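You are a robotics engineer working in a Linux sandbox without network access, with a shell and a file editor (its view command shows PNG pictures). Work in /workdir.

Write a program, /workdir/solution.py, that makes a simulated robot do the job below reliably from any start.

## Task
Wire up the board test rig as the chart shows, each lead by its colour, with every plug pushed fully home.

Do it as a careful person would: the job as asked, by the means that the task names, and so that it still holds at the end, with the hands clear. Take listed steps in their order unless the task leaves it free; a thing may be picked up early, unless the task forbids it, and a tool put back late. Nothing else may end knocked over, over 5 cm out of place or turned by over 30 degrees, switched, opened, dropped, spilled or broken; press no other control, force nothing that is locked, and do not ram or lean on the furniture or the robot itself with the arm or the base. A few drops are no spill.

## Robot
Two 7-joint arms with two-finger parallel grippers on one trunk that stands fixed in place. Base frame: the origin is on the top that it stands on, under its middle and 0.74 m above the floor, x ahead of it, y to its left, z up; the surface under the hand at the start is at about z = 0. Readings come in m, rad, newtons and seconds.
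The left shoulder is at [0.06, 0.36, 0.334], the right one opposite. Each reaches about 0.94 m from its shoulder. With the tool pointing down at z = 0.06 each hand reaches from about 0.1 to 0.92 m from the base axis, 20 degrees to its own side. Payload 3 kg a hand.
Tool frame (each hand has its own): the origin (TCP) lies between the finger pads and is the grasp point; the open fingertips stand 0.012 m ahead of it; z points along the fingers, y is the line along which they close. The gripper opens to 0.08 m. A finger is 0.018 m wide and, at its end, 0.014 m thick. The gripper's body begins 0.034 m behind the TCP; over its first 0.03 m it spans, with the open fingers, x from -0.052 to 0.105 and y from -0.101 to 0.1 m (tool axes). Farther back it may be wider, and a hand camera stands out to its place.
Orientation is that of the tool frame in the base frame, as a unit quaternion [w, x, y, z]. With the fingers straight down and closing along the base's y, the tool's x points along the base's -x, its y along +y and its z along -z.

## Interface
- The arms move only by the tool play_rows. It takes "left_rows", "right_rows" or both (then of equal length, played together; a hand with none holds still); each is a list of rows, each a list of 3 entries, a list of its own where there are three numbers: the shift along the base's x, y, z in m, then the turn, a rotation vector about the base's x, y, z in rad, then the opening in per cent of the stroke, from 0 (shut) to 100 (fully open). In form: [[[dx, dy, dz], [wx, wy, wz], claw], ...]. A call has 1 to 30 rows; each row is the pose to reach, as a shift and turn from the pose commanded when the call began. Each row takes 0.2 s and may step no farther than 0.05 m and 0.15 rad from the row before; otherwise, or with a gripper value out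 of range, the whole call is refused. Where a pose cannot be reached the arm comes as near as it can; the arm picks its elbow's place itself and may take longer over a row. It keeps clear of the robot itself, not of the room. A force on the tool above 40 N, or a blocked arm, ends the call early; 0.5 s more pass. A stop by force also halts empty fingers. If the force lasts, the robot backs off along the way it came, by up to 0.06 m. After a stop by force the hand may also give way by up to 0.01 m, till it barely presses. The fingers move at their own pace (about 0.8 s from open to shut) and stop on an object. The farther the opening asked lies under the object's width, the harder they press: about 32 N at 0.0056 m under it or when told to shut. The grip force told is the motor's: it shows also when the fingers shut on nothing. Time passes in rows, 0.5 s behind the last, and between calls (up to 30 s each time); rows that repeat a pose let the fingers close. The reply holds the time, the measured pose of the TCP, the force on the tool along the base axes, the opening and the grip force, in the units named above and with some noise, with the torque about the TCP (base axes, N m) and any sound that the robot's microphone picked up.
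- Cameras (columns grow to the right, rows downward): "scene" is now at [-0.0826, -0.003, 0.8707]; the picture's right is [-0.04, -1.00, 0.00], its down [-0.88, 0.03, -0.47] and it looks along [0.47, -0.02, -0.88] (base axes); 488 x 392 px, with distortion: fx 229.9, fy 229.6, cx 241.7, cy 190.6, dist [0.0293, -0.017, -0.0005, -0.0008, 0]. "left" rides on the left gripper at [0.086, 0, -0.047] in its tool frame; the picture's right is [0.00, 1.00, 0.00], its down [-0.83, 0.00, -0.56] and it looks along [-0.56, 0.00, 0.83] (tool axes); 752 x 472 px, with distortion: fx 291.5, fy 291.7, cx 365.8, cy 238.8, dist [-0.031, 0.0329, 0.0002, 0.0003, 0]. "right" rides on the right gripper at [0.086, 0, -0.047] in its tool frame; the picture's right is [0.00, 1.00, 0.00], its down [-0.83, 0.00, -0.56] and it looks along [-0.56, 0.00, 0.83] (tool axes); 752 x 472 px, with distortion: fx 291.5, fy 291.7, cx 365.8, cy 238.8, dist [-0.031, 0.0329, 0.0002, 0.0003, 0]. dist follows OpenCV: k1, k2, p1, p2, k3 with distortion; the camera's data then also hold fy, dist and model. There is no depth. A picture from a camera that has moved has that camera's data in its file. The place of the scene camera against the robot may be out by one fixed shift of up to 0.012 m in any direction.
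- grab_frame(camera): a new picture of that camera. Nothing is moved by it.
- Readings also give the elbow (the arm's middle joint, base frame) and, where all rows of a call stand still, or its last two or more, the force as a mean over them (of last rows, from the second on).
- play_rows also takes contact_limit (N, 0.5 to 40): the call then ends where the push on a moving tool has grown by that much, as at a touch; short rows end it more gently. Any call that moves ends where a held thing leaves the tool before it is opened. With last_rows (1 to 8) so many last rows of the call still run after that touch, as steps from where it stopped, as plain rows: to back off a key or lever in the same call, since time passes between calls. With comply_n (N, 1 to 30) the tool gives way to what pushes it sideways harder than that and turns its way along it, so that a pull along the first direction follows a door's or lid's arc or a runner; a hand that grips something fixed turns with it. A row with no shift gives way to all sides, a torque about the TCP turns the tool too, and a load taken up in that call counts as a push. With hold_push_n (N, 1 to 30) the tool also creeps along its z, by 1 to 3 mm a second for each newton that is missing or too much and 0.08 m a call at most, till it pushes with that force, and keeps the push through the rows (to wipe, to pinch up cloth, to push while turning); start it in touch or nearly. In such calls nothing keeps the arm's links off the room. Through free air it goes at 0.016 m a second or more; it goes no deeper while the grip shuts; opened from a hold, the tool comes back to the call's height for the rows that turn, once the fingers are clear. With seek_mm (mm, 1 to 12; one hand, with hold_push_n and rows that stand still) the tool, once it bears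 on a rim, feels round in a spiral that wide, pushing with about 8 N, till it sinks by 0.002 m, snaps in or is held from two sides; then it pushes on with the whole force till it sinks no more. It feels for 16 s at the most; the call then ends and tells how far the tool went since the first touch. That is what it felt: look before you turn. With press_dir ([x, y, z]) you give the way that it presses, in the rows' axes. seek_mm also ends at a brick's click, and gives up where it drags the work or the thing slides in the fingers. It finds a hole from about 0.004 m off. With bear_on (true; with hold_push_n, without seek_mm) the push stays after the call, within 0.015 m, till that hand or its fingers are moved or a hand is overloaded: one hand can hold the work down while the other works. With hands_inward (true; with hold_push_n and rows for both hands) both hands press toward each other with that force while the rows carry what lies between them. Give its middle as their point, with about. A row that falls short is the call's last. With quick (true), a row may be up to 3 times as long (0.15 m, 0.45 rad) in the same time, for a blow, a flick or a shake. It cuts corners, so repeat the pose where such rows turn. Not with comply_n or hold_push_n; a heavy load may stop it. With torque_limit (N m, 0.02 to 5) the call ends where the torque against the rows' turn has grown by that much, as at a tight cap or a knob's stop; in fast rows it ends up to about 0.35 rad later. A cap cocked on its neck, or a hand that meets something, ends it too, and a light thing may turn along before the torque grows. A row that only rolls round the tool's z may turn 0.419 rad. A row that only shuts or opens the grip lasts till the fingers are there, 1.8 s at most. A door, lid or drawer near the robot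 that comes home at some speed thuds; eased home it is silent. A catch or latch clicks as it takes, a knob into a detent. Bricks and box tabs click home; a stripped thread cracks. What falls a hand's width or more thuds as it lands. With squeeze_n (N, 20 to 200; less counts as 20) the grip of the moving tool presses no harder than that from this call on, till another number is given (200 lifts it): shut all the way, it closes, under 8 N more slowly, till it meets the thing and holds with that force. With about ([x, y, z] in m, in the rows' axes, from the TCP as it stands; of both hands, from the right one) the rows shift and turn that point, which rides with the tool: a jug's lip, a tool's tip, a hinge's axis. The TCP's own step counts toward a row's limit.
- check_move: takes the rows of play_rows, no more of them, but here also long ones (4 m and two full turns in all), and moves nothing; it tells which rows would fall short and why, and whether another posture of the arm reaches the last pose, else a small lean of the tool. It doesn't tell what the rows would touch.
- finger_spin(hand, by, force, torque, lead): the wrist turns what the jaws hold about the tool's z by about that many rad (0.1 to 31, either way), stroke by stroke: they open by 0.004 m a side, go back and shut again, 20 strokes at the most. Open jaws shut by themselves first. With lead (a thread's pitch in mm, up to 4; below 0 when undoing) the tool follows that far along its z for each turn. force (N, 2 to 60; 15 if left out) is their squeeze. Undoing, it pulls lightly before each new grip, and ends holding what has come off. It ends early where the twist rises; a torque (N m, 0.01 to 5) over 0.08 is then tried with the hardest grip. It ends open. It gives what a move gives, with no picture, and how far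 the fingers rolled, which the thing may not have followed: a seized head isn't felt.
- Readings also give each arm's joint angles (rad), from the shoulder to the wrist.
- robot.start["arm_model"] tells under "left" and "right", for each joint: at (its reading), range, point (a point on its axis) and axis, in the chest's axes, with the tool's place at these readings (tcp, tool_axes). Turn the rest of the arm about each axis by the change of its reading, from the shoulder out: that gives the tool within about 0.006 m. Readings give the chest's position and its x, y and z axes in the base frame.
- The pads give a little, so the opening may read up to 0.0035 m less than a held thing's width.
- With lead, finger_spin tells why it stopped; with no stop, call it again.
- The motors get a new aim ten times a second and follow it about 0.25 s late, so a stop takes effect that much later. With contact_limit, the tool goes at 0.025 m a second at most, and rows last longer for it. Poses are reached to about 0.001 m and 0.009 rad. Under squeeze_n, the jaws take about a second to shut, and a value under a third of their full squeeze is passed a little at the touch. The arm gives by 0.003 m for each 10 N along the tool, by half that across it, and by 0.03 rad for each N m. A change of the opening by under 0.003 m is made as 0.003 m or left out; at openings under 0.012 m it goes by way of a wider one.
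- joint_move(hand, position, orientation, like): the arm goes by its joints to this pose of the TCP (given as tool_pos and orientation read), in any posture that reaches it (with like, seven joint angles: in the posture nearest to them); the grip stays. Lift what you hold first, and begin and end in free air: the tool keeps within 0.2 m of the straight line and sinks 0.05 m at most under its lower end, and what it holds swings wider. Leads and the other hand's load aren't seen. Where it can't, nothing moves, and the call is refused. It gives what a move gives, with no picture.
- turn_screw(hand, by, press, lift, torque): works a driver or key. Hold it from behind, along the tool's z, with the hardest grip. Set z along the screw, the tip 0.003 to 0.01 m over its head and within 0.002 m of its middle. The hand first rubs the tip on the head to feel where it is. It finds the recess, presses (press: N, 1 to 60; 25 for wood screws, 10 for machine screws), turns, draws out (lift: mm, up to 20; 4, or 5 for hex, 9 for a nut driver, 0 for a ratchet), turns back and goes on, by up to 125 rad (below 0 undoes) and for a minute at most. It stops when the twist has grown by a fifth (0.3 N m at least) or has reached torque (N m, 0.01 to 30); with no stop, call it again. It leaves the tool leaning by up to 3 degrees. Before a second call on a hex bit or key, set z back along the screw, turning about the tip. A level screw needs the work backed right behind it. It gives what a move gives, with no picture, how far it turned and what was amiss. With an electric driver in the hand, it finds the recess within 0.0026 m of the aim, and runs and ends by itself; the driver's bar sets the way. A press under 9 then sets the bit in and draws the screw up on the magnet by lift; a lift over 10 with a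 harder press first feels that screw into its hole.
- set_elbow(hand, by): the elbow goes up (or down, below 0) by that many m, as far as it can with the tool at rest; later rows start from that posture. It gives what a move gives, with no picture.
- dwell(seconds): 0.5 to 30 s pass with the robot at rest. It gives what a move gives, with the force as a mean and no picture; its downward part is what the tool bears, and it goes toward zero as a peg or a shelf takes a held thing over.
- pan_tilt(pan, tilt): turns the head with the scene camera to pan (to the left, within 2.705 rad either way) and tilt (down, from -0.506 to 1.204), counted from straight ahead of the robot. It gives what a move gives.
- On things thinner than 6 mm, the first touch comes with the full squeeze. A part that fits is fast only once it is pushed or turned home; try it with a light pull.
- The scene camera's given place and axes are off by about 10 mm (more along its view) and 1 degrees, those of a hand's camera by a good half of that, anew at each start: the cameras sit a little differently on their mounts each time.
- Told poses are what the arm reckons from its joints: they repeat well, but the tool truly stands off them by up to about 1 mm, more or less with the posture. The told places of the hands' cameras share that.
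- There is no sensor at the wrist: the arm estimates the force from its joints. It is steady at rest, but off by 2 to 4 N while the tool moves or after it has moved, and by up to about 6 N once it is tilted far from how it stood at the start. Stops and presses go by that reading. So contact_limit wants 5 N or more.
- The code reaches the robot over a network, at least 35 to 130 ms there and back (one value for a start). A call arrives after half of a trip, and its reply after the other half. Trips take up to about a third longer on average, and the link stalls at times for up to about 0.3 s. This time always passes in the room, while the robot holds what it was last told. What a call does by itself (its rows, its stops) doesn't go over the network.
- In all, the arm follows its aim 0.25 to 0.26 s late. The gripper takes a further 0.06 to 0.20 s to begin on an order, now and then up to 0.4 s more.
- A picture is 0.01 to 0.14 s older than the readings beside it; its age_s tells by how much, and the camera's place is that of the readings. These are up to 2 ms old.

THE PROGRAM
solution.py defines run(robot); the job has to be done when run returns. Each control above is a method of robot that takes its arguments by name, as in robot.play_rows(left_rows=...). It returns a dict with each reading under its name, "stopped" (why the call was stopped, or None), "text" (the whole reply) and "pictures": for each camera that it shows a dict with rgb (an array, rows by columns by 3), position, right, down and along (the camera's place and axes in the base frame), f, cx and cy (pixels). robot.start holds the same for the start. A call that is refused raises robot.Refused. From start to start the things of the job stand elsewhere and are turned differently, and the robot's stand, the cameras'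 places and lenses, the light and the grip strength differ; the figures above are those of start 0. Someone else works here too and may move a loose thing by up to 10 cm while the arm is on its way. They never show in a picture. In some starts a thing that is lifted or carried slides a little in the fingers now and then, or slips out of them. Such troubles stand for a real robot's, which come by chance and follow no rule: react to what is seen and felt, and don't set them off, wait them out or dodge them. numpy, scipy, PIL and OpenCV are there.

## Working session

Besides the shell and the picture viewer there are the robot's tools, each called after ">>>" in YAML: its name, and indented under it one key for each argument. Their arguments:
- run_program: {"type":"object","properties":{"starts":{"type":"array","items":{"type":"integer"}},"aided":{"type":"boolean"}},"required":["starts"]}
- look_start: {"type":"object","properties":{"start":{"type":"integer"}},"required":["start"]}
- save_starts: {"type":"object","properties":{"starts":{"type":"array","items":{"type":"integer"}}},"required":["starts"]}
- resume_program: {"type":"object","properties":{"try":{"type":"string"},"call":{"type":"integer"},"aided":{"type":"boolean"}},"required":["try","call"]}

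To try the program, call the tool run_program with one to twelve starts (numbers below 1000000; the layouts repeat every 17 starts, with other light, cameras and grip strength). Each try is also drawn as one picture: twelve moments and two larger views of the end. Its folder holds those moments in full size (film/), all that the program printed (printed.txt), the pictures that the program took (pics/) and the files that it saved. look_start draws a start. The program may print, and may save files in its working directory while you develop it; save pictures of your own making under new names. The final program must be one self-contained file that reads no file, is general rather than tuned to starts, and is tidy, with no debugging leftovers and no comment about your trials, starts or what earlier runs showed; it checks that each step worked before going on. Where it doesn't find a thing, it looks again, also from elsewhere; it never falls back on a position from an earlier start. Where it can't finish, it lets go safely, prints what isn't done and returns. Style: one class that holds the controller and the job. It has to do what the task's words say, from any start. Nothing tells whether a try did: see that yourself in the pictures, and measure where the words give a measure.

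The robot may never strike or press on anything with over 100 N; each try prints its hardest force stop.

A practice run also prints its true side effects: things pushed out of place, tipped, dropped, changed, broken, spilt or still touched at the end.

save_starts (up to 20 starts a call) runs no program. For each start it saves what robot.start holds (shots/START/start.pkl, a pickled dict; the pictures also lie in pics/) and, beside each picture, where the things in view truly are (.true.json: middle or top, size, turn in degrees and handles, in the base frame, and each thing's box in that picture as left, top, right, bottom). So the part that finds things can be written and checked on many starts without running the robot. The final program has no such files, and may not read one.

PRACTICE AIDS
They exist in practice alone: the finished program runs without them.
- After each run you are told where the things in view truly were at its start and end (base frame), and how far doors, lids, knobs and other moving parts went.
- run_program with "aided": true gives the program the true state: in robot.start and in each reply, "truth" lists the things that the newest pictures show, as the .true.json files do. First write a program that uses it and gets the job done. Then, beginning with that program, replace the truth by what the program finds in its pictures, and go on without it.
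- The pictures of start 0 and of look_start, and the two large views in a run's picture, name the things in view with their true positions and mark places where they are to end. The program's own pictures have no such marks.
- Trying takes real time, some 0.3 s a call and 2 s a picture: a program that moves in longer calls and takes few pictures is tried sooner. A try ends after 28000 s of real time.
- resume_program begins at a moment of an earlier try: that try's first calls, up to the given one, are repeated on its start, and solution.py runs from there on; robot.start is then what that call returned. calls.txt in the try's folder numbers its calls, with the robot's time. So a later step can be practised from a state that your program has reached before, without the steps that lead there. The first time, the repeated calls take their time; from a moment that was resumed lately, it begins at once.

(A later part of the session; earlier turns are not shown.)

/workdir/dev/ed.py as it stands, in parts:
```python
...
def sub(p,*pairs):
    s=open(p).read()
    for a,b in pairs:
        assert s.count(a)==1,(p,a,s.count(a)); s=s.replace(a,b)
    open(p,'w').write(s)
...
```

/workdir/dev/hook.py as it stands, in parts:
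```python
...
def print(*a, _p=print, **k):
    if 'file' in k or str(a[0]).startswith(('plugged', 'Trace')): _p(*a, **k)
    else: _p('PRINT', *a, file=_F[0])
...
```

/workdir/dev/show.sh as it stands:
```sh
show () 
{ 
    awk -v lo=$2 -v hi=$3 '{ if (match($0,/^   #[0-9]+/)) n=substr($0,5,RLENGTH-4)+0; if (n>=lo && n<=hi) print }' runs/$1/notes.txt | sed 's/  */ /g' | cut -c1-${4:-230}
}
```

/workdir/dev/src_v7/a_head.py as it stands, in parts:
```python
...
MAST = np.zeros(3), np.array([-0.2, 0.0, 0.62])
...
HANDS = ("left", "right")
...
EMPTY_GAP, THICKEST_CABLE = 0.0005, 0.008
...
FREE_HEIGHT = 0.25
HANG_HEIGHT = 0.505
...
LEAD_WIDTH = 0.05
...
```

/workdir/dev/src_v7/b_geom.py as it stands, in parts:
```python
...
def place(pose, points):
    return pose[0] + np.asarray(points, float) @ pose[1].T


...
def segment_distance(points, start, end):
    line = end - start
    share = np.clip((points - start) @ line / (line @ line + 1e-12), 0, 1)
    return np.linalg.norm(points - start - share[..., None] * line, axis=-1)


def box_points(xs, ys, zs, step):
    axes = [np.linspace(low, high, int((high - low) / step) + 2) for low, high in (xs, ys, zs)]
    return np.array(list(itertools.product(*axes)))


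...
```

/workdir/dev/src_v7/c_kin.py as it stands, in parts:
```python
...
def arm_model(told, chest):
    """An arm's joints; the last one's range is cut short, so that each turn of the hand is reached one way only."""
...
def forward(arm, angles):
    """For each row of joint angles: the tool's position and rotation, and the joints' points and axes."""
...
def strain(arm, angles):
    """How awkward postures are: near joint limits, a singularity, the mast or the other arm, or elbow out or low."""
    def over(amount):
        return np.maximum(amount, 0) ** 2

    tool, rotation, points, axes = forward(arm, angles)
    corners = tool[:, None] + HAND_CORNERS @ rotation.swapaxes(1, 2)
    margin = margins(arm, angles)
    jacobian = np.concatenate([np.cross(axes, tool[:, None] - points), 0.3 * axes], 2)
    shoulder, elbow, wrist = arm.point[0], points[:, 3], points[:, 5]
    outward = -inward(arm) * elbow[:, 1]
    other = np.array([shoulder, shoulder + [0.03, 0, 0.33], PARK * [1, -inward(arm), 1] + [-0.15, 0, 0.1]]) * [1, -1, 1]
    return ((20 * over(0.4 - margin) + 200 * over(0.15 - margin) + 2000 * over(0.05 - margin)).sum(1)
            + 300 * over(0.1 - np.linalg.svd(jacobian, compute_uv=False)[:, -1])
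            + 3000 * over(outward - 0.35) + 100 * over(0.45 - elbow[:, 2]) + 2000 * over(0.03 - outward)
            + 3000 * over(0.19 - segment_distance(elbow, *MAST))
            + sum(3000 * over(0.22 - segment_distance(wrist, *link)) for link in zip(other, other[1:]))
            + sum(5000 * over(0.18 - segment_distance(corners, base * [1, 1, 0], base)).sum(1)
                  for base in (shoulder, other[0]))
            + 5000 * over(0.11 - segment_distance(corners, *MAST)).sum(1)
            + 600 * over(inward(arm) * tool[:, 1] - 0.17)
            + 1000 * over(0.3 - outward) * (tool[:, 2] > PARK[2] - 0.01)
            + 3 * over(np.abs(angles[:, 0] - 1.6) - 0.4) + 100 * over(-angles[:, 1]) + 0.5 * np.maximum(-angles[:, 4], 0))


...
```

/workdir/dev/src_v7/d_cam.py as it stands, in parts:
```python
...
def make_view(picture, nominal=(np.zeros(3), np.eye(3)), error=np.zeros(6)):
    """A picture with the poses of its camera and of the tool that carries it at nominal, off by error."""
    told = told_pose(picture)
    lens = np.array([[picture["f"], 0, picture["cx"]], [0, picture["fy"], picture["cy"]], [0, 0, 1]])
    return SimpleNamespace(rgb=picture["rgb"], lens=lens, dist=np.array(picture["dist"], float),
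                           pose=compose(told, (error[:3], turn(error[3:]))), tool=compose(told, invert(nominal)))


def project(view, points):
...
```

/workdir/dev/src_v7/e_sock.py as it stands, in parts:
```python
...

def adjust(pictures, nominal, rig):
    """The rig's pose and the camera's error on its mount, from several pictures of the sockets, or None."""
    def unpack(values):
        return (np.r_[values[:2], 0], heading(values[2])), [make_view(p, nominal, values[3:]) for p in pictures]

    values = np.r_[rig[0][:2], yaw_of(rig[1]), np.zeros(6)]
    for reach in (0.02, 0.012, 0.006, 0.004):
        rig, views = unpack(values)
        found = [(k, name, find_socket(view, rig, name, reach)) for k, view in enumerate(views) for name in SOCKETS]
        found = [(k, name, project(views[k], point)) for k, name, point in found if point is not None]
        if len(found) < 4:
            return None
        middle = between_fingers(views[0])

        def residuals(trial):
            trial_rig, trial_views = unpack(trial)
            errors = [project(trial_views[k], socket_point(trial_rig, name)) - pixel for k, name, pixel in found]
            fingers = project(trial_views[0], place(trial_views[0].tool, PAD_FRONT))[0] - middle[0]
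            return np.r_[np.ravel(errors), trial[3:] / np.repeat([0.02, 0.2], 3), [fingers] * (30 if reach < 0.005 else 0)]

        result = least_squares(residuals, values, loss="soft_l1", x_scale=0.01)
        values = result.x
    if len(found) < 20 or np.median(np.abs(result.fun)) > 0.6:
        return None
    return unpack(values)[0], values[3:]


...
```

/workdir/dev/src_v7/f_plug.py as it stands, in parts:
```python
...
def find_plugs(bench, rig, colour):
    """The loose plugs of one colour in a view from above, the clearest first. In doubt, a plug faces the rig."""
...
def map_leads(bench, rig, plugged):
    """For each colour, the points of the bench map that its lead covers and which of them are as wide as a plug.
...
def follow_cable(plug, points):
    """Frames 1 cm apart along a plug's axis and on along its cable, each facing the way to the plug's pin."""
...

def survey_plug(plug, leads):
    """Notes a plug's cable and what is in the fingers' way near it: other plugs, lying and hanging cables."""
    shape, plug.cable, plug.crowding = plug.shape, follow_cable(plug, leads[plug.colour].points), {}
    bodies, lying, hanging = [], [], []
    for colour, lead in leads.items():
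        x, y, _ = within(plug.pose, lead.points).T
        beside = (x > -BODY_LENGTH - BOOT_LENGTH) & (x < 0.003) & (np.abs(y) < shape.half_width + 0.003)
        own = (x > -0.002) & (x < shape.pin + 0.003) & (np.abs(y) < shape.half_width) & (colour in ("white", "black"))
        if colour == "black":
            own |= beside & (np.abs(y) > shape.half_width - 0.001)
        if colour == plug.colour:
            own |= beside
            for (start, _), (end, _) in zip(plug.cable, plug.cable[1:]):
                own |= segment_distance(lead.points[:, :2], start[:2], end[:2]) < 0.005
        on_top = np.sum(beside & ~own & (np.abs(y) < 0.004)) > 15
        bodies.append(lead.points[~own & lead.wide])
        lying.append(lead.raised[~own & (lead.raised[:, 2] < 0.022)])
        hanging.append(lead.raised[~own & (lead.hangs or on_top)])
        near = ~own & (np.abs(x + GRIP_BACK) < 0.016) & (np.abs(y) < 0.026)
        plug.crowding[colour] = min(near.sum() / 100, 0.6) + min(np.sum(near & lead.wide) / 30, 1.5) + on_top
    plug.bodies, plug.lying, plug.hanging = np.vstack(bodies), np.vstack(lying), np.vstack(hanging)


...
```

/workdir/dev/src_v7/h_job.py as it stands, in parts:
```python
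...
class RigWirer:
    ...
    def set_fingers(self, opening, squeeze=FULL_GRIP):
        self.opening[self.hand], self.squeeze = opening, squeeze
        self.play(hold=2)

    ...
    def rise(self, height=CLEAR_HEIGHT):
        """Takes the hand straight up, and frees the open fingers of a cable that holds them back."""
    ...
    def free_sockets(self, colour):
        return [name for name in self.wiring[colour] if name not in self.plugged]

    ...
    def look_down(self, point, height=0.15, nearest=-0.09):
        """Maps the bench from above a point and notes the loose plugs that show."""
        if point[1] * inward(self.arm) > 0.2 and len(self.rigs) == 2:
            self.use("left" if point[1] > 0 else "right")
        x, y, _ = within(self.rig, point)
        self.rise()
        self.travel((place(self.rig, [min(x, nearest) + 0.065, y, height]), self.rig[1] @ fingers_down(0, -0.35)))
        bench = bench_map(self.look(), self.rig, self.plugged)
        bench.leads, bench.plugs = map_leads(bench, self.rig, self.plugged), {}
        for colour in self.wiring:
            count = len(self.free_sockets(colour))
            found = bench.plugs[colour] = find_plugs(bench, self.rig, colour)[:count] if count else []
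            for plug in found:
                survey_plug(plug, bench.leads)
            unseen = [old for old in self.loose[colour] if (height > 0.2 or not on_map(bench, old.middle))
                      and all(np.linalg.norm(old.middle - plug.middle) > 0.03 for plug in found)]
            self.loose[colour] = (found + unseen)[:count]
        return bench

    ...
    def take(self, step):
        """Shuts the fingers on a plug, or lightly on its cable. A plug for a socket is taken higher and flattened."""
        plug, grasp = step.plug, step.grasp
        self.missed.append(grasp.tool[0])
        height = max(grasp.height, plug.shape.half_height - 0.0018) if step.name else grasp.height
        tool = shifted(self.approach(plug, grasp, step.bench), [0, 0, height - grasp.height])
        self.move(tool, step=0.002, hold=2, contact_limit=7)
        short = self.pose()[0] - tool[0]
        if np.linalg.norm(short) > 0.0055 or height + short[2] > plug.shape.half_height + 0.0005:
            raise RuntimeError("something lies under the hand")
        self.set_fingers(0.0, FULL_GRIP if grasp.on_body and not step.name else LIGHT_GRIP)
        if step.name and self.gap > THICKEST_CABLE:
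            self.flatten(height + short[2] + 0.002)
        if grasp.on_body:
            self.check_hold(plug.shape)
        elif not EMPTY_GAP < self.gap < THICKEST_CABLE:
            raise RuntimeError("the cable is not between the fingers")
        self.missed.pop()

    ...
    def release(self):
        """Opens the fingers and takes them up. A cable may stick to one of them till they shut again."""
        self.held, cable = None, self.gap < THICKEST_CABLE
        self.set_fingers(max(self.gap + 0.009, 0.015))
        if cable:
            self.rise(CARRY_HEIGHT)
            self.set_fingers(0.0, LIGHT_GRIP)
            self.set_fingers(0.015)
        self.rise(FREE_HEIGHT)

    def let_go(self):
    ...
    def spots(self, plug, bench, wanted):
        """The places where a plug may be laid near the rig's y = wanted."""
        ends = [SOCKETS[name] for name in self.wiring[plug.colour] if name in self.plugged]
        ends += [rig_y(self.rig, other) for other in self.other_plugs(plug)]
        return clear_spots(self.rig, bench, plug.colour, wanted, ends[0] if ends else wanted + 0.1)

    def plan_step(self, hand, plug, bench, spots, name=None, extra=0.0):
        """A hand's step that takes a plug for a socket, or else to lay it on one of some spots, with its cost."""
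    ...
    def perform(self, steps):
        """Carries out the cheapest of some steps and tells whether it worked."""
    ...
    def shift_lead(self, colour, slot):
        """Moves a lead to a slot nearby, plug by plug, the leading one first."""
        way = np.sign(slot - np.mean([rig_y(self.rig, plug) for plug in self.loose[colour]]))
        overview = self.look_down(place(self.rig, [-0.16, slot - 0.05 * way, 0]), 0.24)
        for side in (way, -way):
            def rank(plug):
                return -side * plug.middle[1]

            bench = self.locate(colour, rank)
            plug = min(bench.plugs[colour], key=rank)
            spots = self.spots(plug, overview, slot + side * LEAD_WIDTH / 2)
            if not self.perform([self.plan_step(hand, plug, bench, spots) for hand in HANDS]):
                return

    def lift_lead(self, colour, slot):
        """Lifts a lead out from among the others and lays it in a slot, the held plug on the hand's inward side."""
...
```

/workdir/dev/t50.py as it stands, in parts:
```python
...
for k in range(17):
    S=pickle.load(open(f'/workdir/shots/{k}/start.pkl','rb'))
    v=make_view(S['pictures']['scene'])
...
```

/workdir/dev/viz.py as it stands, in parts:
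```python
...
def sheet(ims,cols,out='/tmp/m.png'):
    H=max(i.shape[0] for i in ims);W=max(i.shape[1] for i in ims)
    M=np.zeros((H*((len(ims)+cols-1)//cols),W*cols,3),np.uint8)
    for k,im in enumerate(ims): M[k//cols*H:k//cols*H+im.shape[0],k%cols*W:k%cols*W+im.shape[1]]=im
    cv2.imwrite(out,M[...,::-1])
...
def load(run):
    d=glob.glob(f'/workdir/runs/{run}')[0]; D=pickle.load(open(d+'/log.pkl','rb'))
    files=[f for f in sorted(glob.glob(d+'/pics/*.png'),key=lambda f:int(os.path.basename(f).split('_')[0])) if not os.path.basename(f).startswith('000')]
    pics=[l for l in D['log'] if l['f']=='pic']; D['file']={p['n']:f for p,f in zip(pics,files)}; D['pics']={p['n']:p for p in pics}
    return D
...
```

```bash
cd /workdir; . dev/show.sh; show 029_start30 143 200 200 | grep -v "laying_pose\|joint"; show 029_start27 130 156 200 | grep -v "laying_pose"
```

```text
 #143 PIC
= look_down <black [378.2 417.6 4. ] yaw 0 c1.98> <black [360.4 277.4 6.2] yaw -26 c1.82> <red [364.7 141.7 5. ] yaw 16 c1.96> <red [352.9 181.9 5. ] yaw 16 c1.94> <green [421.3 74.2 6.8] yaw -5 c1.94
= locate <black [378.2 417.6 4. ] yaw 0 c1.98> <black [360.4 277.4 6.2] yaw -26 c1.82> <red [364.7 141.7 5. ] yaw 16 c1.96> <red [352.9 181.9 5. ] yaw 16 c1.94> <green [421.3 74.2 6.8] yaw -5 c1.94>
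> carry_out (FETCH l <black [360.4 277.4 6.2] yaw -26 c1.82> >367 <at [-34. -0.] yaw 0.0 tilt 0.00 b0 l10 h0> land None cost 1.0)
> approach (<black [360.4 277.4 6.2] yaw -26 c1.82>, <at [-34. -0.] yaw 0.0 tilt 0.00 b0 l10 h0>)
 #145 play_ l t297 [ 0.1 -0.3 -76.6] -> [342.5 285.8 57.8] F [-0.2 -1.1 1.7] g16.1 q 
 #146 play_ l t298 [ 0. 0.5 -25.3] -> [342.8 286.8 32.8] F [-0.7 -1.7 1.9] g16.1 q 
= approach [342.5 286.3 12.3] e[180. 0. 153.5]
 truth [(array([380., 416., 6.]), 1.0, 90), (array([361., 273., 6.]), -29.0, 90)]
 #147 play_ l t301 [ -0.3 -0.5 -20.5] -> [342.6 286. 12.6] F [ 0.4 -1.4 2. ] g16.1 q 
 #148 play_ l t302 [0. 0. 0.] -> [342.6 286. 12.6] F [ 0.4 -1.4 2.1] g11.2 q 
!! carry_out RuntimeError('the cable is not between the fingers')
PRINT Trouble: the cable is not between the fingers
> let_go ()
 #149 play_ l t303 [0. 0. 0.] -> [342.6 286. 12.6] F [ 0.4 -1.4 2.1] g11.2 q 
 #150 play_ l t305 [0. 0. 0.] -> [342.6 286. 12.6] F [ 0.4 -1.4 2.1] g20.2 q 
 #151 play_ l t315 [ 0. 0. 237.4] -> [342.1 286.1 249.9] F [ 0.3 -1.8 0.3] g20.2 q [ 2.5 1.1 -2.2 2.9 0.9 1.3 -0.9] 
 #153 PIC
= look_down <black [377.8 416.6 5.3] yaw 0 c2.00> <black [359.7 275.9 5.1] yaw -32 c1.95> <red [364.9 141.7 5.7] yaw 17 c1.92> <red [353. 182.1 6.1] yaw 16 c1.91> <green [417.8 30.9 5.9] yaw -5 c1.97>
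 #156 PIC
= look_down <green [420.6 71.7 5.7] yaw -6 c1.97> <green [416.5 29.8 6. ] yaw -6 c1.94> <yellow [344.8 -73.1 5.6] yaw -24 c1.93> <yellow [362.5 -35.1 5.5] yaw -25 c1.93> <blue [ 361.5 -284. 5.5] yaw 3
= next_action (black, 0.410, False)
 #160 PIC
= look_down <black [378. 417.2 5.3] yaw 1 c1.99> <black [359.8 276.5 5.5] yaw -34 c1.73> <red [364.8 142.7 5.3] yaw 16 c1.97> <red [353. 182.7 5.3] yaw 16 c1.95> <green [421.4 74.3 5.8] yaw -5 c1.98> 
> locate (black)
 #162 PIC
= look_down <black [377.7 416.3 5.7] yaw 2 c1.69> <black [360.9 279. 6.5] yaw -32 c1.53>
= locate <black [377.7 416.3 5.7] yaw 2 c1.69> <black [360.9 279. 6.5] yaw -32 c1.53>
> carry_out (FETCH l <black [377.7 416.3 5.7] yaw 2 c1.69> >417 <at [-34. 0.] yaw -0.0 tilt 0.00 b0 l0 h0> land None cost -0.8)
> approach (<black [377.7 416.3 5.7] yaw 2 c1.69>, <at [-34. 0.] yaw -0.0 tilt 0.00 b0 l0 h0>)
 #164 play_ l t340 [ 0.7 -0.5 -76.8] -> [357.6 415.2 57.9] F [ 0.8 -0.5 0.1] g16.3 q 
 #165 play_ l t341 [ 0.1 0.6 -25.4] -> [358.7 416.2 32.7] F [ 0.2 -1.1 0.8] g16.3 q 
= approach [357.7 415.8 12.3] e[ 180. 0. -178.3]
 truth [(array([380., 416., 6.]), 1.0, 90), (array([362., 275., 6.]), -33.0, 90)]
 #166 play_ l t344 [ -1. -0.4 -20.4] -> [357.4 415.8 12.1] F [ 1. -0.8 1.4] g16.3 q 
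 #167 play_ l t345 [0. 0. 0.] -> [357.4 415.8 12.1] F [ 0.9 -0.4 0.9] g11.4 q 
!! carry_out RuntimeError('the cable is not between the fingers')
PRINT Trouble: the cable is not between the fingers
> let_go ()
 #168 play_ l t346 [0. 0. 0.] -> [357.4 415.8 12.1] F [ 0.9 -0.3 0.8] g11.4 q 
 #169 play_ l t348 [0. 0. 0.] -> [357.4 415.8 12.1] F [ 0.3 -1.4 0.8] g20.5 q 
 #170 play_ l t358 [ 0. 0. 237.9] -> [357. 415.4 249.7] F [ 0.4 -0.1 -0.3] g20.5 q [ 1.9 1.2 -2.1 2.8 1. 1.4 -0.9] 
 #173 PIC
= look_down <black [378. 416.9 5.2] yaw 2 c2.00> <black [359.8 276.3 5.1] yaw -33 c1.94> <red [364.8 142.2 5.7] yaw 16 c1.91> <red [353.1 182.6 5.9] yaw 17 c1.90> <green [421.5 73.1 5.9] yaw -5 c1.96>
 #176 PIC
= look_down <green [420.8 73.1 6. ] yaw -6 c1.94> <green [416.8 31.1 6.2] yaw -6 c1.94> <yellow [362.5 -33.9 5.7] yaw -25 c1.94> <yellow [345. -72.2 5.6] yaw -24 c1.94> <blue [ 361.6 -283.1 5.5] yaw 3
= next_action (black, 0.410, False)
 #180 PIC
= look_down <black [377.6 416.8 5.3] yaw 1 c1.98> <black [361.1 279.7 6.5] yaw -33 c1.92> <red [364.5 142.5 5.3] yaw 16 c1.97> <red [352.8 182.7 5.4] yaw 16 c1.95> <green [421.1 74.2 5.8] yaw -5 c1.99
> locate (black)
 #182 PIC
= look_down <black [377.6 415.7 5.4] yaw 3 c1.74> <black [360.4 278.2 7.1] yaw -28 c1.54>
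= locate <black [377.6 415.7 5.4] yaw 3 c1.74> <black [360.4 278.2 7.1] yaw -28 c1.54>
> carry_out (FETCH l <black [377.6 415.7 5.4] yaw 3 c1.74> >417 <at [-34. 0.] yaw 0.0 tilt 0.00 b0 l0 h0> land None cost -1.0)
> approach (<black [377.6 415.7 5.4] yaw 3 c1.74>, <at [-34. 0.] yaw 0.0 tilt 0.00 b0 l0 h0>)
 #185 play_ l t387 [ 0.4 0.1 -76.3] -> [358. 414.6 58.3] F [-0.6 -0.6 1. ] g16.5 q 
 #186 play_ l t388 [ -0.4 0. -25.8] -> [357.3 414.7 33.1] F [ 0.3 -0.9 1.6] g16.5 q 
= approach [357.6 414.6 12.3] e[-180. 0. -176.9]
 truth [(array([380., 416., 6.]), 1.0, 90), (array([362., 275., 6.]), -33.0, 90)]
 #187 play_ l t391 [ 0.3 -0.1 -20.8] -> [358. 415.2 12.4] F [-0. -1.8 2.2] g16.5 q STOP stopped in row 13 (left hand): the force on the tool changed by as much as was asked; the commanded pose now lie
 #188 play_ l t393 [0. 0. 0.] -> [358. 415. 12.4] F [-0.2 -1.5 0.7] g11.4 q 
!! carry_out RuntimeError('the cable is not between the fingers')
PRINT Trouble: the cable is not between the fingers
> let_go ()
 #189 play_ l t394 [0. 0. 0.] -> [358. 415. 12.4] F [-0.2 -1.4 0.7] g11.4 q 
 #190 play_ l t396 [0. 0. 0.] -> [358. 415.1 12.4] F [-0.4 -1.4 0.5] g20.5 q 
 #191 play_ l t406 [ 0. 0. 237.6] -> [357.4 414.9 249.7] F [ 0.3 -1. -1.3] g20.5 q [ 1.9 1.4 -2.1 2.8 1. 1.5 -1. ] 
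 #194 PIC
= look_down <black [377.7 416.6 5.4] yaw 2 c2.00> <black [359.7 276. 5.2] yaw -33 c1.93> <red [364.9 141.9 5.8] yaw 17 c1.92> <red [353. 182.3 6.1] yaw 17 c1.90> <green [421.4 73. 6.2] yaw -4 c1.96> <
 #197 PIC
= look_down <green [416.1 31. 6.2] yaw -5 c1.95> <green [420.2 73.1 5.8] yaw -5 c1.94> <yellow [362. -34. 5.6] yaw -25 c1.95> <yellow [344.5 -72.2 5.6] yaw -24 c1.94> <blue [ 361.6 -282.9 5.6] yaw 34 
= next_action (red, None, False)
> locate (red)
 #200 PIC
= look_down <black [358.6 277.2 4.4] yaw -31 c1.88> <red [352.5 182.8 6.4] yaw 16 c1.92> <red [364.2 142.6 6.1] yaw 16 c1.91> <green [420.3 74.2 6.7] yaw -5 c1.96> <green [416.2 33.2 7. ] yaw -4 c1.96
= locate <black [358.6 277.2 4.4] yaw -31 c1.88> <red [352.5 182.8 6.4] yaw 16 c1.92> <red [364.2 142.6 6.1] yaw 16 c1.91> <green [420.3 74.2 6.7] yaw -5 c1.96> <green [416.2 33.2 7. ] yaw -4 c1.96> <
 #130 PIC
= look_down <black [413.4 255.7 4.4] yaw -5 c1.85> <black [417.1 297.7 4.3] yaw -6 c1.66> <red [301.8 58. 4.7] yaw -2 c1.88> <red [300.8 17. 6. ] yaw -2 c1.87> <green [413.7 67. 7.5] yaw -13 c1.97> <g
= locate <black [413.4 255.7 4.4] yaw -5 c1.85> <black [417.1 297.7 4.3] yaw -6 c1.66> <red [301.8 58. 4.7] yaw -2 c1.88> <red [300.8 17. 6. ] yaw -2 c1.87> <green [413.7 67. 7.5] yaw -13 c1.97> <gree
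> carry_out (FETCH r <green [423.1 107.5 7.3] yaw -13 c1.95> >-152 <at [-24. 0.] yaw -0.0 tilt 0.20 b0 l0 h0> land [ 389.8 -201.9 0. ] cost -1.4)
> approach (<green [423.1 107.5 7.3] yaw -13 c1.95>, <at [-24. 0.] yaw -0.0 tilt 0.20 b0 l0 h0>)
 #131 joint r t249 -> [413.3 109.4 135.2] F [ 1.6 -1.1 0.1] g24.6 q [ 2. 0.8 -1.1 2.1 0.8 0.7 0.7] 
 #132 play_ r t250 [ 0.1 0.3 -74.5] -> [413.4 109.9 60.5] F [-0.8 -0.5 -0.4] g20.6 q 
 #133 PIC
= fit [436.8 104.4 7.2] e[ -1.2 0.2 -12.9] -> [435. 103.8 7.1] e[ 0.2 -1.9 -14.4] 57/64
 #134 play_ r t252 [ -1.6 -0.1 -26.5] -> [411.7 110.1 33.5] F [-0.9 -0.5 1.1] g20.6 q 
= approach [411.8 109.8 14.7] e[-180. 11.5 165.6]
 truth [(array([425., 107., 6.]), -12.0, 90), (array([416., 66., 6.]), -12.0, 90)]
 #135 play_ r t254 [ 0.1 -0.3 -18.8] -> [411.6 110.2 15.3] F [-0.3 -0.9 1.7] g20.6 q 
 #136 play_ r t256 [0. 0. 0.] -> [411.6 110.3 15.4] F [-0.3 -0.8 1.8] g11.0 q 
 #137 play_ r t257 [-6.3 0. 2. ] -> [405.6 109.8 17.3] F [ 0.5 -0.6 0.5] g11.0 q 
 #138 play_ r t260 [ 0. 0. 77.7] -> [405.6 109.4 94.6] F [-0.4 0.7 -2. ] g11.0 q [ 2. 0.8 -1. 2.1 0.8 0.7 0.7] 
> lay_out (FETCH r <green [423.1 107.5 7.3] yaw -13 c1.95> >-152 <at [-24. 0.] yaw -0.0 tilt 0.20 b0 l0 h0> land [ 389.8 -201.9 0. ] cost -1.4)
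 #139 play_ r t263 [-33.9 8.3 18.9] -> [371.6 117.6 113.9] F [ 0.1 0.1 -0.5] g11.0 q [ 2. 0.7 -1. 2.1 0.8 0.7 0.5] 
 #140 play_ r t265 [-33.8 8.4 18.4] -> [338.1 125.8 131.7] F [ 1.8 0.4 -0.8] g11.0 q [ 2.1 0.6 -1. 2.2 0.7 0.7 0.4] 
 #141 play_ r t267 [-34.2 8.4 19.4] -> [303.9 134.3 151.9] F [ 0.4 -0.3 -0.8] g11.0 q [ 2.1 0.5 -1. 2.2 0.6 0.7 0.2] 
 #142 play_ r t269 [-33.9 8.2 18.1] -> [270.2 143. 170.2] F [ 0.4 -1.7 -1.3] g11.0 q [ 2.1 0.4 -1. 2.2 0.5 0.8 0. ] 
 #143 joint r t270 -> [270.2 142.8 169.9] F [-0.6 -0.6 -1.2] g10.9 q [ 2.4 0.7 -1.3 2.2 0.8 0.9 -0.2] 
 #144 play_ r t274 [-0.2 -0.3 72.3] -> [269.5 141.7 242.2] F [-0.5 -0.8 -1.6] g10.9 q [ 2.5 0.5 -1.4 2.2 0.6 1. -0.4] 
 #145 play_ r t277 [ 0.5 0.8 72.2] -> [270.7 142.8 314.7] F [-0.5 -0.3 -1.5] g10.9 q [ 2.7 0.4 -1.6 2.1 0.5 1.1 -0.6] 
 #146 joint r t279 -> [270.5 142.6 314.5] F [-1.8 -0.4 0. ] g10.9 q [ 2.6 0.8 -1.7 2. 0.8 1.3 -0.8] 
 #147 play_ r t284 [-0.5 -0.1 72.2] -> [269.1 142.5 386.6] F [ 0.7 0. -0.9] g10.9 q [ 2.2 -0.1 -1. 2. -0.1 1.2 -0.4] 
 #148 REFUSED joint_move it found no way there; nothing moved [270. 142.5 386.7] [ 2.6 0.9 -1.8 1.9 0.8 1.5 -1.1]
 #149 play_ r t287 [ 0.9 0. 72.3] -> [270.5 141.9 459.1] F [-0.7 0.7 -2. ] g10.9 q [ 2.2 -0.1 -1. 1.8 -0.1 1.4 -0.7] 
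 #150 REFUSED joint_move it found no way there; nothing moved [270. 142.5 458.9] [ 2.5 0.9 -1.9 1.7 0.8 1.7 -1.4]
 #151 play_ r t289 [-0.5 0.6 35.9] -> [269.8 142.6 495.4] F [-1.5 -0.1 -1.8] g10.9 q [ 2.2 -0.1 -1. 1.7 -0.1 1.5 -0.9] 
 #152 REFUSED joint_move it found no way there; nothing moved [270. 142.5 495. ] [ 2.5 0.9 -2. 1.6 0.8 1.8 -1.5]
 #153 play_ r t292 [ 11.1 -36. -0. ] -> [281.4 106.9 494.8] F [-2.5 0.7 0.2] g10.9 q [ 2.2 -0.3 -1. 1.8 -0.2 1.5 -0.9] 
 #154 REFUSED joint_move it found no way there; nothing moved [280.9 106.6 495.4] [ 2.8 0.5 -2. 1.8 0.5 1.6 -1.4]
 #155 play_ r t295 [ 21.8 -72.4 0.5] -> [302.6 34.7 494.9] F [-0.1 1.6 -0.8] g10.9 q [ 2.1 -0.5 -0.9 2. -0.3 1.5 -1. ] 
 #156 REFUSED joint_move it found no way there; nothing moved [303.2 34.5 495.3] [ 2.6 0.8 -2.2 1.9 0.7 1.8 -1.9]
```

```bash
cd /workdir/dev; cat > t81.py <<'E'
from viz import *
import re
np.set_printoptions(precision=2,suppress=True,linewidth=200)
S=pickle.load(open(glob.glob('/workdir/shots/*/start.pkl')[0],'rb'))
arms={h:arm_model(S['arm_model'][h],np.array(S['chest position'])) for h in HANDS}
for run in ('029_start27','029_start28','029_start32','029_start65'):
    last=None
    for l in open(f'/workdir/runs/{run}/notes.txt'):
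        m=re.match(r'   #(\d+) (joint|play_) (\w) .* q \[(.*?)\]',l)
        if m: last=('left' if m.group(3)=='l' else 'right',np.array(m.group(4).split(),float))
        if 'REFUSED' in l:
            g=re.findall(r'\[(.*?)\]',l); q=np.array(g[1].split(),float); h,q0=last
            T=forward(arms[h],np.array([q0,q]))
            print(run[-2:],l.split()[0],h[0],g[0],'from',q0,'el',T[2][0,3],'to',q,'el',T[2][1,3],'wr',T[2][1,5],'st',strain(arms[h],np.array([q0,q])))
E
python3 t81.py | awk 'NR%2==1 || NR>36'
```

```text
27 #148 r 270.  142.5 386.7 from [ 2.2 -0.1 -1.   2.  -0.1  1.2 -0.4] el [ 0.11 -0.31  0.65] to [ 2.6  0.9 -1.8  1.9  0.8  1.5 -1.1] el [-0.1  -0.17  0.55] wr [0.17 0.11 0.59] st [1.24 1.56]
27 #152 r 270.  142.5 495.  from [ 2.2 -0.1 -1.   1.7 -0.1  1.5 -0.9] el [ 0.11 -0.31  0.65] to [ 2.5  0.9 -2.   1.6  0.8  1.8 -1.5] el [-0.08 -0.16  0.56] wr [0.17 0.09 0.73] st [1.34 0.78]
27 #156 r 303.2  34.5 495.3 from [ 2.1 -0.5 -0.9  2.  -0.3  1.5 -1. ] el [ 0.17 -0.42  0.64] to [ 2.6  0.8 -2.2  1.9  0.7  1.8 -1.9] el [-0.07 -0.2   0.59] wr [ 0.26 -0.03  0.72] st [39.61  1.46]
27 #162 r  347.6 -109.7  495.1 from [ 1.2 -0.6 -0.5  2.1 -0.   1.6 -1.7] el [ 0.05 -0.48  0.64] to [ 2.5  0.9 -2.3  2.1  0.7  2.  -2.5] el [-0.07 -0.18  0.57] wr [ 0.29 -0.11  0.69] st [90.67  0.78]
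27 #168 r  369.9 -181.8  455.  from [ 0.8 -0.5 -0.4  2.2  0.1  1.7 -2.2] el [ 0.02 -0.44  0.65] to [ 2.4  0.7 -2.4  2.1  0.6  1.9 -2.7] el [-0.02 -0.21  0.61] wr [ 0.37 -0.22  0.7 ] st [51.58  0.68]
27 #174 r  336.5 -178.5  375.  from [ 0.8 -0.5 -0.4  2.4  0.1  1.6 -2.2] el [ 0.02 -0.44  0.65] to [ 2.5  0.7 -2.3  2.3  0.6  1.9 -2.8] el [-0.03 -0.21  0.61] wr [ 0.36 -0.19  0.61] st [51.58  1.58]
27 #180 r  293.2 -170.1  278.3 from [ 0.8 -0.5 -0.3  2.6  0.2  1.4 -2.1] el [ 0.02 -0.44  0.65] to [ 2.5  0.8 -2.1  2.6  0.8  1.8 -2.7] el [-0.06 -0.18  0.58] wr [ 0.32 -0.18  0.48] st [47.71  0.98]
27 #186 r  284.3 -158.9  229.4 from [ 0.8 -0.4 -0.3  2.8  0.3  1.2 -1.8] el [ 0.04 -0.41  0.66] to [ 2.5  0.9 -2.   2.7  0.9  1.7 -2.4] el [-0.08 -0.16  0.56] wr [ 0.3  -0.17  0.44] st [29.    0.86]
27 #192 r  293.2 -143.4  198.3 from [ 0.8 -0.4 -0.2  2.8  0.4  0.9 -1.4] el [ 0.04 -0.41  0.66] to [ 2.5  0.9 -1.9  2.7  1.1  1.5 -1.9] el [-0.08 -0.16  0.55] wr [ 0.29 -0.15  0.42] st [26.52  0.92]
27 #197 r  299.9 -131.7  175.  from [ 0.7 -0.3 -0.1  2.8  0.5  0.8 -1. ] el [ 0.05 -0.38  0.66] to [ 2.5  0.9 -1.9  2.7  1.2  1.4 -1.5] el [-0.08 -0.16  0.55] wr [ 0.29 -0.15  0.42] st [12.31  0.92]
28 #240 l  270.  -160.2  458.9 from [ 2.2 -0.  -1.   1.8 -0.   1.4 -0.8] el [0.09 0.28 0.65] to [ 2.5  0.9 -1.9  1.7  0.9  1.7 -1.3] el [-0.08  0.16  0.55] wr [ 0.19 -0.11  0.67] st [0.24 0.84]
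28 #244 l  277.6 -122.4  494.8 from [ 2.1 -0.2 -0.9  1.8 -0.1  1.5 -0.9] el [0.12 0.34 0.65] to [ 2.8  0.4 -1.9  1.8  0.5  1.6 -1.4] el [-0.01  0.25  0.64] wr [ 0.23 -0.06  0.68] st [4.1  5.89]
28 #249 l 306.4  27.8 494.9 from [ 1.6 -0.5 -0.6  2.1 -0.1  1.5 -1.3] el [0.11 0.45 0.64] to [ 2.6  0.9 -2.3  2.   0.8  1.9 -2.2] el [-0.09  0.2   0.57] wr [0.25 0.07 0.72] st [55.26  1.46]
28 #255 l 328.  140.4 495.  from [ 0.9 -0.6 -0.2  2.2  0.1  1.7 -2. ] el [0.   0.46 0.64] to [ 2.5  0.9 -2.4  2.1  0.6  2.  -2.7] el [-0.07  0.19  0.58] wr [0.29 0.15 0.72] st [71.07  0.98]
28 #261 l 328.  140.4 435.  from [ 0.8 -0.5 -0.3  2.3  0.2  1.6 -2.1] el [0.02 0.44 0.65] to [ 2.5  0.9 -2.3  2.2  0.7  2.  -2.7] el [-0.07  0.18  0.57] wr [0.31 0.13 0.66] st [47.7   0.98]
28 #267 l 278.  135.2 345.  from [ 0.9 -0.5 -0.3  2.5  0.3  1.5 -2.1] el [0.03 0.44 0.65] to [ 2.6  0.9 -2.2  2.4  0.8  1.9 -2.7] el [-0.09  0.19  0.57] wr [0.29 0.12 0.57] st [49.39  1.66]
28 #273 l 238.  125.1 245.  from [ 0.9 -0.5 -0.2  2.8  0.4  1.2 -2. ] el [0.02 0.43 0.65] to [ 2.6  1.  -2.1  2.7  1.   1.8 -2.6] el [-0.11  0.17  0.54] wr [0.28 0.17 0.47] st [46.62  1.67]
28 #279 l 246.9 109.6 213.9 from [ 0.8 -0.4 -0.1  2.8  0.5  1.  -1.5] el [0.03 0.4  0.66] to [ 2.6  1.  -2.   2.7  1.1  1.7 -2. ] el [-0.11  0.17  0.53] wr [0.27 0.15 0.45] st [24.45  2.02]
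28 #285 l 255.9  94.  182.8 from [ 0.8 -0.3  0.   2.9  0.6  0.8 -1. ] el [0.05 0.37 0.66] to [ 2.7  1.  -1.9  2.8  1.2  1.4 -1.5] el [-0.13  0.18  0.53] wr [0.24 0.14 0.4 ] st [12.16  3.2 ]
28 #287 l 258.1  90.2 175.  from [ 0.8 -0.3  0.1  2.9  0.6  0.7 -0.9] el [0.04 0.37 0.66] to [ 2.7  1.  -1.8  2.8  1.3  1.4 -1.4] el [-0.14  0.18  0.52] wr [0.23 0.13 0.38] st [11.58  3.4 ]
32 #187 r 270.  137.1 386.7 from [ 2.7  0.5 -1.8  2.   0.5  1.3 -0.9] el [-0.03 -0.23  0.62] to [ 2.6  0.9 -1.8  1.9  0.8  1.5 -1.1] el [-0.1  -0.17  0.55] wr [0.17 0.11 0.59] st [2.62 1.56]
32 #189 r 270.  137.1 458.9 from [ 2.7  0.5 -1.9  1.8  0.5  1.5 -1.1] el [-0.02 -0.23  0.62] to [ 2.5  0.9 -1.9  1.8  0.8  1.7 -1.4] el [-0.08 -0.16  0.55] wr [0.21 0.09 0.65] st [2.64 0.84]
32 #237 r 300.  -19.8 170.  from [ 1.2 -0.1 -0.2  2.7 -0.   0.6  0.2] el [ 0.09 -0.32  0.66] to [ 2.7  0.5 -1.7  2.6  0.8  0.7 -0.4] el [-0.03 -0.23  0.62] wr [ 0.23 -0.06  0.38] st [1.08 2.61]
65 #273 l  225.9 -155.3  385.  from [ 2.3  0.  -1.1  1.9  0.3  1.4 -1.6] el [0.09 0.28 0.65] to [ 2.5  0.7 -1.7  1.8  0.9  1.7 -2. ] el [-0.05  0.18  0.58] wr [ 0.22 -0.11  0.61] st [0.56 0.78]
65 #275 l  209.2 -156.9  355.  from [ 2.3  0.1 -1.1  2.   0.4  1.3 -1.7] el [0.07 0.26 0.64] to [ 2.6  0.6 -1.6  1.9  0.9  1.6 -2. ] el [-0.05  0.2   0.6 ] wr [ 0.18 -0.12  0.56] st [0.48 1.49]
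65 #430 r  350.1 -234.6   94.5 from [ 2.1  0.1 -1.3  3.1  0.7 -0.1  0.2] el [ 0.1  -0.27  0.65] to [ 2.3  0.6 -1.3  2.9  1.6  0.3 -0.5] el [-0.01 -0.16  0.58] wr [ 0.22 -0.17  0.26] st [41.31  2.49]
65 #487 r  338.7 -432.9  135.  from [ 1.9  0.9 -1.8  3.   1.4  0.8 -0.8] el [ 0.06 -0.11  0.55] to [ 0.9 -0.2 -0.9  2.8  2.4 -0.3 -2.1] el [ 0.1  -0.41  0.65] wr [ 0.35 -0.36  0.35] st [ 5.57 19.74]
65 #490 r  356.6 -418.8  164.5 from [ 2.1  1.1 -2.1  2.8  1.   1.1 -0.6] el [-0.01 -0.1   0.51] to [ 2.1  1.1 -1.8  3.   1.4  0.9 -0.7] el [-0.01 -0.08  0.49] wr [ 0.28 -0.31  0.35] st [1.1  7.26]
```

```bash
cd /workdir/dev; cat > t82.py <<'E'
from viz import *
import re
np.set_printoptions(precision=2,suppress=True,linewidth=200)
S=pickle.load(open(glob.glob('/workdir/shots/*/start.pkl')[0],'rb'))
arms={h:arm_model(S['arm_model'][h],np.array(S['chest position'])) for h in HANDS}
def fd(arm,q):
    T=forward(arm,q); el,wr=T[2][:,3],T[2][:,5]
    pts=el[:,None]+np.linspace(0,1,11)[:,None]*(wr-el)[:,None]
    return segment_distance(pts,*MAST).min(1), segment_distance(pts,MAST[1],np.array([-0.1,0,0.87])).min(1), el, wr,T[0]
rows=[]
for f in sorted(glob.glob('/workdir/runs/02[0-9]*/log.pkl')):
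    D=pickle.load(open(f,'rb'))
    for e in D['log']:
        if e['f']=='call' and e['name'] in('joint_move','play_rows'):
            q=np.array(e['state'][e['hand']+'_joint angles']); a,b,el,wr,t=fd(arms[e['hand']],q[None])
            rows.append((a[0],b[0],f.split('/')[-2],e['n'],e['name'][:4],el[0],wr[0],t[0]))
print(len(rows))
hi=[r for r in rows if r[7][2]>0.3 and r[7][2]<0.6]
for r in sorted(hi,key=lambda r:r[0])[:14]: print('%.3f %.3f'%r[:2],*r[2:])
print()
for r in sorted(rows,key=lambda r:r[1])[:10]: print('%.3f %.3f'%r[:2],*r[2:])
print()
for q in ([2.6,.9,-1.8,1.9,.8,1.5,-1.1],[2.5,.9,-2,1.6,.8,1.8,-1.5],[2.6,.8,-1.7,2,.8,1.3,-.8],[2.7,.5,-1.8,2,.5,1.3,-.9],[2.5,.7,-1.7,1.8,.9,1.7,-2],[2.6,.6,-1.6,1.9,.9,1.6,-2],[2.8,.5,-2,1.8,.5,1.6,-1.4],[2.7,.4,-1.6,2.1,.5,1.1,-.6]): print(q,*[x[0].round(3) for x in fd(arms['right'],np.array([q]))])
E
python3 t82.py
```

```text
12371
0.152 0.205 026_start48 436 play [-0.17 -0.18  0.48] [0.16 0.01 0.6 ] [0.24 0.04 0.39]
0.153 0.215 029_start54 192 play [-0.16 -0.17  0.47] [ 0.18 -0.03  0.59] [ 0.27 -0.02  0.39]
0.156 0.209 022_start31 420 play [-0.14  0.15  0.49] [0.25 0.17 0.57] [0.26 0.19 0.35]
0.156 0.205 029_start38 199 play [-0.13  0.15  0.5 ] [0.26 0.15 0.6 ] [0.28 0.17 0.37]
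0.157 0.209 029_start38 200 play [-0.14  0.16  0.5 ] [0.25 0.15 0.57] [0.26 0.17 0.35]
0.157 0.209 026_start48 382 play [-0.14  0.16  0.5 ] [0.25 0.18 0.57] [0.26 0.2  0.34]
0.158 0.206 022_start31 419 play [-0.13  0.15  0.51] [0.25 0.17 0.6 ] [0.28 0.19 0.37]
0.159 0.206 026_start48 381 play [-0.13  0.16  0.51] [0.25 0.18 0.6 ] [0.28 0.2  0.38]
0.159 0.206 022_start31 476 play [-0.13 -0.16  0.5 ] [ 0.2  -0.1   0.72] [ 0.28 -0.1   0.51]
0.162 0.209 026_start23 246 play [-0.14  0.16  0.5 ] [0.24 0.14 0.61] [0.27 0.15 0.38]
0.163 0.205 029_start54 193 play [-0.15 -0.17  0.5 ] [ 0.18 -0.04  0.67] [ 0.27 -0.02  0.46]
0.163 0.210 029_start65 264 play [-0.16  0.18  0.5 ] [0.19 0.01 0.6 ] [ 0.27 -0.01  0.39]
0.163 0.213 026_start23 247 play [-0.14  0.16  0.49] [0.24 0.14 0.58] [0.25 0.15 0.35]
0.164 0.205 022_start31 477 play [-0.12 -0.16  0.52] [ 0.22 -0.16  0.72] [ 0.29 -0.18  0.51]

0.169 0.195 022_start31 474 play [-0.13 -0.17  0.52] [0.16 0.01 0.71] [0.24 0.05 0.5 ]
0.169 0.196 026_start48 438 play [-0.13 -0.17  0.52] [0.16 0.01 0.71] [0.24 0.04 0.5 ]
0.167 0.197 022_start31 473 play [-0.14 -0.18  0.51] [0.16 0.01 0.67] [0.24 0.05 0.47]
0.167 0.198 026_start48 437 play [-0.14 -0.18  0.51] [0.16 0.01 0.67] [0.24 0.04 0.47]
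0.150 0.202 022_start31 433 play [-0.1   0.14  0.51] [0.24 0.14 0.31] [0.32 0.16 0.1 ]
0.149 0.202 022_start20 200 play [-0.1   0.14  0.51] [0.25 0.06 0.35] [0.33 0.03 0.14]
0.153 0.202 022_start63 199 play [-0.1  -0.14  0.52] [ 0.28 -0.17  0.42] [ 0.29 -0.19  0.19]
0.150 0.202 022_start20 196 play [-0.1   0.14  0.51] [0.28 0.11 0.41] [0.3  0.08 0.18]
0.154 0.202 026_start19 213 play [-0.1   0.14  0.51] [0.27 0.24 0.43] [0.27 0.27 0.21]
0.149 0.202 022_start35 462 join [-0.1   0.13  0.51] [0.27 0.05 0.4 ] [0.45 0.04 0.27]

[2.6, 0.9, -1.8, 1.9, 0.8, 1.5, -1.1] 0.17 0.203 [-0.1  -0.17  0.55] [0.17 0.11 0.59] [0.26 0.15 0.38]
[2.5, 0.9, -2, 1.6, 0.8, 1.8, -1.5] 0.188 0.205 [-0.08 -0.17  0.56] [0.17 0.09 0.73] [0.26 0.14 0.53]
[2.6, 0.8, -1.7, 2, 0.8, 1.3, -0.8] 0.187 0.215 [-0.09 -0.18  0.56] [0.19 0.1  0.54] [0.28 0.16 0.34]
[2.7, 0.5, -1.8, 2, 0.5, 1.3, -0.9] 0.274 0.273 [-0.03 -0.23  0.62] [0.24 0.06 0.59] [0.3  0.12 0.38]
[2.5, 0.7, -1.7, 1.8, 0.9, 1.7, -2] 0.219 0.233 [-0.05 -0.18  0.58] [0.22 0.11 0.61] [0.22 0.17 0.39]
[2.6, 0.6, -1.6, 1.9, 0.9, 1.6, -2] 0.224 0.237 [-0.05 -0.2   0.6 ] [0.18 0.12 0.56] [0.16 0.18 0.35]
[2.8, 0.5, -2, 1.8, 0.5, 1.6, -1.4] 0.29 0.273 [-0.03 -0.25  0.63] [0.23 0.04 0.7 ] [0.28 0.1  0.49]
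[2.7, 0.4, -1.6, 2.1, 0.5, 1.1, -0.6] 0.269 0.277 [-0.01 -0.23  0.63] [0.2  0.08 0.52] [0.25 0.15 0.31]
```

```bash
cd /workdir; python3 - <<'E'
import sys; sys.path.insert(0,'/workdir/dev')
from ed import *
sub('f_plug.py',
('''def survey_plug(plug, leads):
    """Notes a plug's cable and what is in the fingers' way near it: other plugs, lying and hanging cables."""
    shape, plug.cable, plug.crowding = plug.shape, follow_cable(plug, leads[plug.colour].points), {}
    bodies, lying, hanging = [], [], []
    for colour, lead in leads.items():
''','''def survey_plug(plug, bench):
    """Notes a plug's cable and what is in the fingers' way near it: other plugs, lying and hanging cables."""
    shape, plug.cable, plug.crowding = plug.shape, follow_cable(plug, bench.leads[plug.colour].points), {}
    bodies = [place(other.pose, box_points((0, other.shape.pin), (-0.0015, 0.0015), (0, 0), 0.0015))
              for plugs in bench.plugs.values() for other in plugs if other is not plug]
    lying, hanging = [], []
    for colour, lead in bench.leads.items():
'''))
sub('h_job.py',
('''        bench.leads, bench.plugs = map_leads(bench, self.rig, self.plugged), {}
        for colour in self.wiring:
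            count = len(self.free_sockets(colour))
            found = bench.plugs[colour] = find_plugs(bench, self.rig, colour)[:count] if count else []
            for plug in found:
                survey_plug(plug, bench.leads)
''','''        counts = {colour: len(self.free_sockets(colour)) for colour in self.wiring}
        bench.leads = map_leads(bench, self.rig, self.plugged)
        bench.plugs = {colour: find_plugs(bench, self.rig, colour)[:count] if count else []
                       for colour, count in counts.items()}
        for colour, found in bench.plugs.items():
            for plug in found:
                survey_plug(plug, bench)
'''),
("self.loose[colour] = (found + unseen)[:count]","self.loose[colour] = (found + unseen)[:counts[colour]]"),
('''        elif not EMPTY_GAP < self.gap < THICKEST_CABLE:
''','''        elif not EMPTY_GAP < self.gap < (plug.shape.widest if grasp.behind < 0.025 else THICKEST_CABLE):
'''),
('''        """Opens the fingers and takes them up. A cable may stick to one of them till they shut again."""''',
'''        """Opens the fingers and takes them up.

        A cable may cling to one of them. So they shut once more, and rise till a plugged lead would be taut.
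        """'''),
('''            self.set_fingers(0.015)
        self.rise(FREE_HEIGHT)
''','''            self.set_fingers(0.015)
        self.rise(HANG_HEIGHT if cable and self.plugged else FREE_HEIGHT)
'''),
('''            spots = self.spots(plug, overview, slot + side * LEAD_WIDTH / 2)
            if not self.perform([self.plan_step(hand, plug, bench, spots) for hand in HANDS]):
                return
''','''            spots = self.spots(plug, overview, slot + side * LEAD_WIDTH / 2)
            in_place = np.linalg.norm((plug.middle - spots[0][1])[:2]) < 0.02
            if not (in_place or self.perform([self.plan_step(hand, plug, bench, spots) for hand in HANDS])):
                return
'''))
sub('c_kin.py',
("sum(3000 * over(0.22 - segment_distance(wrist, *link))","sum(1500 * over(0.3 - segment_distance(wrist, *link))"))
E
sh dev/mk.sh; cd dev; grep -ln "survey_plug" *.py; cat t52.py | head -40
```

```text
sol.py
t23.py
t31.py
t32.py
t52.py
import sys; sys.path.insert(0,'/workdir/dev')
from viz import *
import time,re
src=open('/workdir/dev/sol.py').read(); i=src.index('def next_action'); j=src.index('# ------',i)
exec(src[i:j].replace('key=lambda result: result[0])[1][0]','key=lambda result: result[0])'))
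seen=set()
if not os.path.exists('/tmp/lay.pkl'):
  out={}
  for r in sorted(glob.glob('/workdir/runs/0*_*'),reverse=True):
    k=int(r.split('start')[1])%17
    if k in seen: continue
    try:
        D=load(os.path.basename(r)); looks=[l for l in D['log'] if l['f']=='look_down'][:4 if int(os.path.basename(r)[:3])>15 else 2]
        if len(looks)<2: continue
        loose={c:[] for c in PLUGS}; cr=set()
        for l in looks:
            b,rig=getbench(D,l['n']); leads=map_leads(b,rig,{}); pass
            for c in PLUGS:
                f=find_plugs(b,rig,c)[:2]
                for p in f: survey_plug(p,leads)
                loose[c]=(f+[o for o in loose[c] if all(np.linalg.norm(o.middle-p.middle)>0.03 for p in f)])[:2]
            cr|=crossings(loose)
    except Exception as e: print(r,repr(e)); continue
    seen.add(k); out[k]=(rig,loose,cr)
  pickle.dump(out,open('/tmp/lay.pkl','wb'))
mid={c:np.mean([SOCKETS[n] for n in CHART[c]]) for c in CHART}
for k,(rig,loose,cr) in sorted(pickle.load(open('/tmp/lay.pkl','rb')).items()):
    cr={p for p in cr if np.ptp([mid[c] for c in p])>0.15}
    print(k,'RAIL %.2f'%rig[0][1],' '.join('-'.join(c[:3] for c in p) for p in cr),'|',' '.join(c[:3]+str([(round(within(rig,p.middle)[0]*100),round(within(rig,p.middle)[1]*100)) for p in loose[c]]).replace(' ','') for c in PLUGS))
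    t=time.time(); tot,acts=next_action(rig,CHART,loose,cr,set(CHART))
    print('    %.1f'%tot,' '.join(c if s is None else '%s%s%.2f'%(c.upper(),'^' if l else '>',s) for c,s,l in acts),'%.1fs'%(time.time()-t))
```

```bash
cd /workdir/dev; ls ../shots | tr '\n' ' '; cat > t83.py <<'E'
from viz import *
ims=[]
for k in range(17):
    f=f'/workdir/shots/{k}/start.pkl'
    if not os.path.exists(f): continue
    S=pickle.load(open(f,'rb')); v=make_view(S['pictures']['scene']); im=np.clip(v.rgb*(140/np.median(v.rgb)),0,255).astype(np.uint8).copy()
    for y,c in ((0.5,(255,0,0)),(0.6,(0,255,0)),(0.7,(0,0,255))):
        for s in (1,-1):
            p=project(v,np.array([[x,s*y,0] for x in (-0.05,0.2,0.5,0.7)])); cv2.polylines(im,[p.astype(np.int32)],False,c,1)
    cv2.putText(im,str(k),(5,25),0,.8,(255,0,255),2); ims.append(cv2.resize(im,None,fx=.75,fy=.75,interpolation=cv2.INTER_AREA))
sheet(ims,5)
E
python3 t83.py
```

```text
0 1 10 11 12 13 14 15 16 2 3 4 5 6 7 8 9 
```

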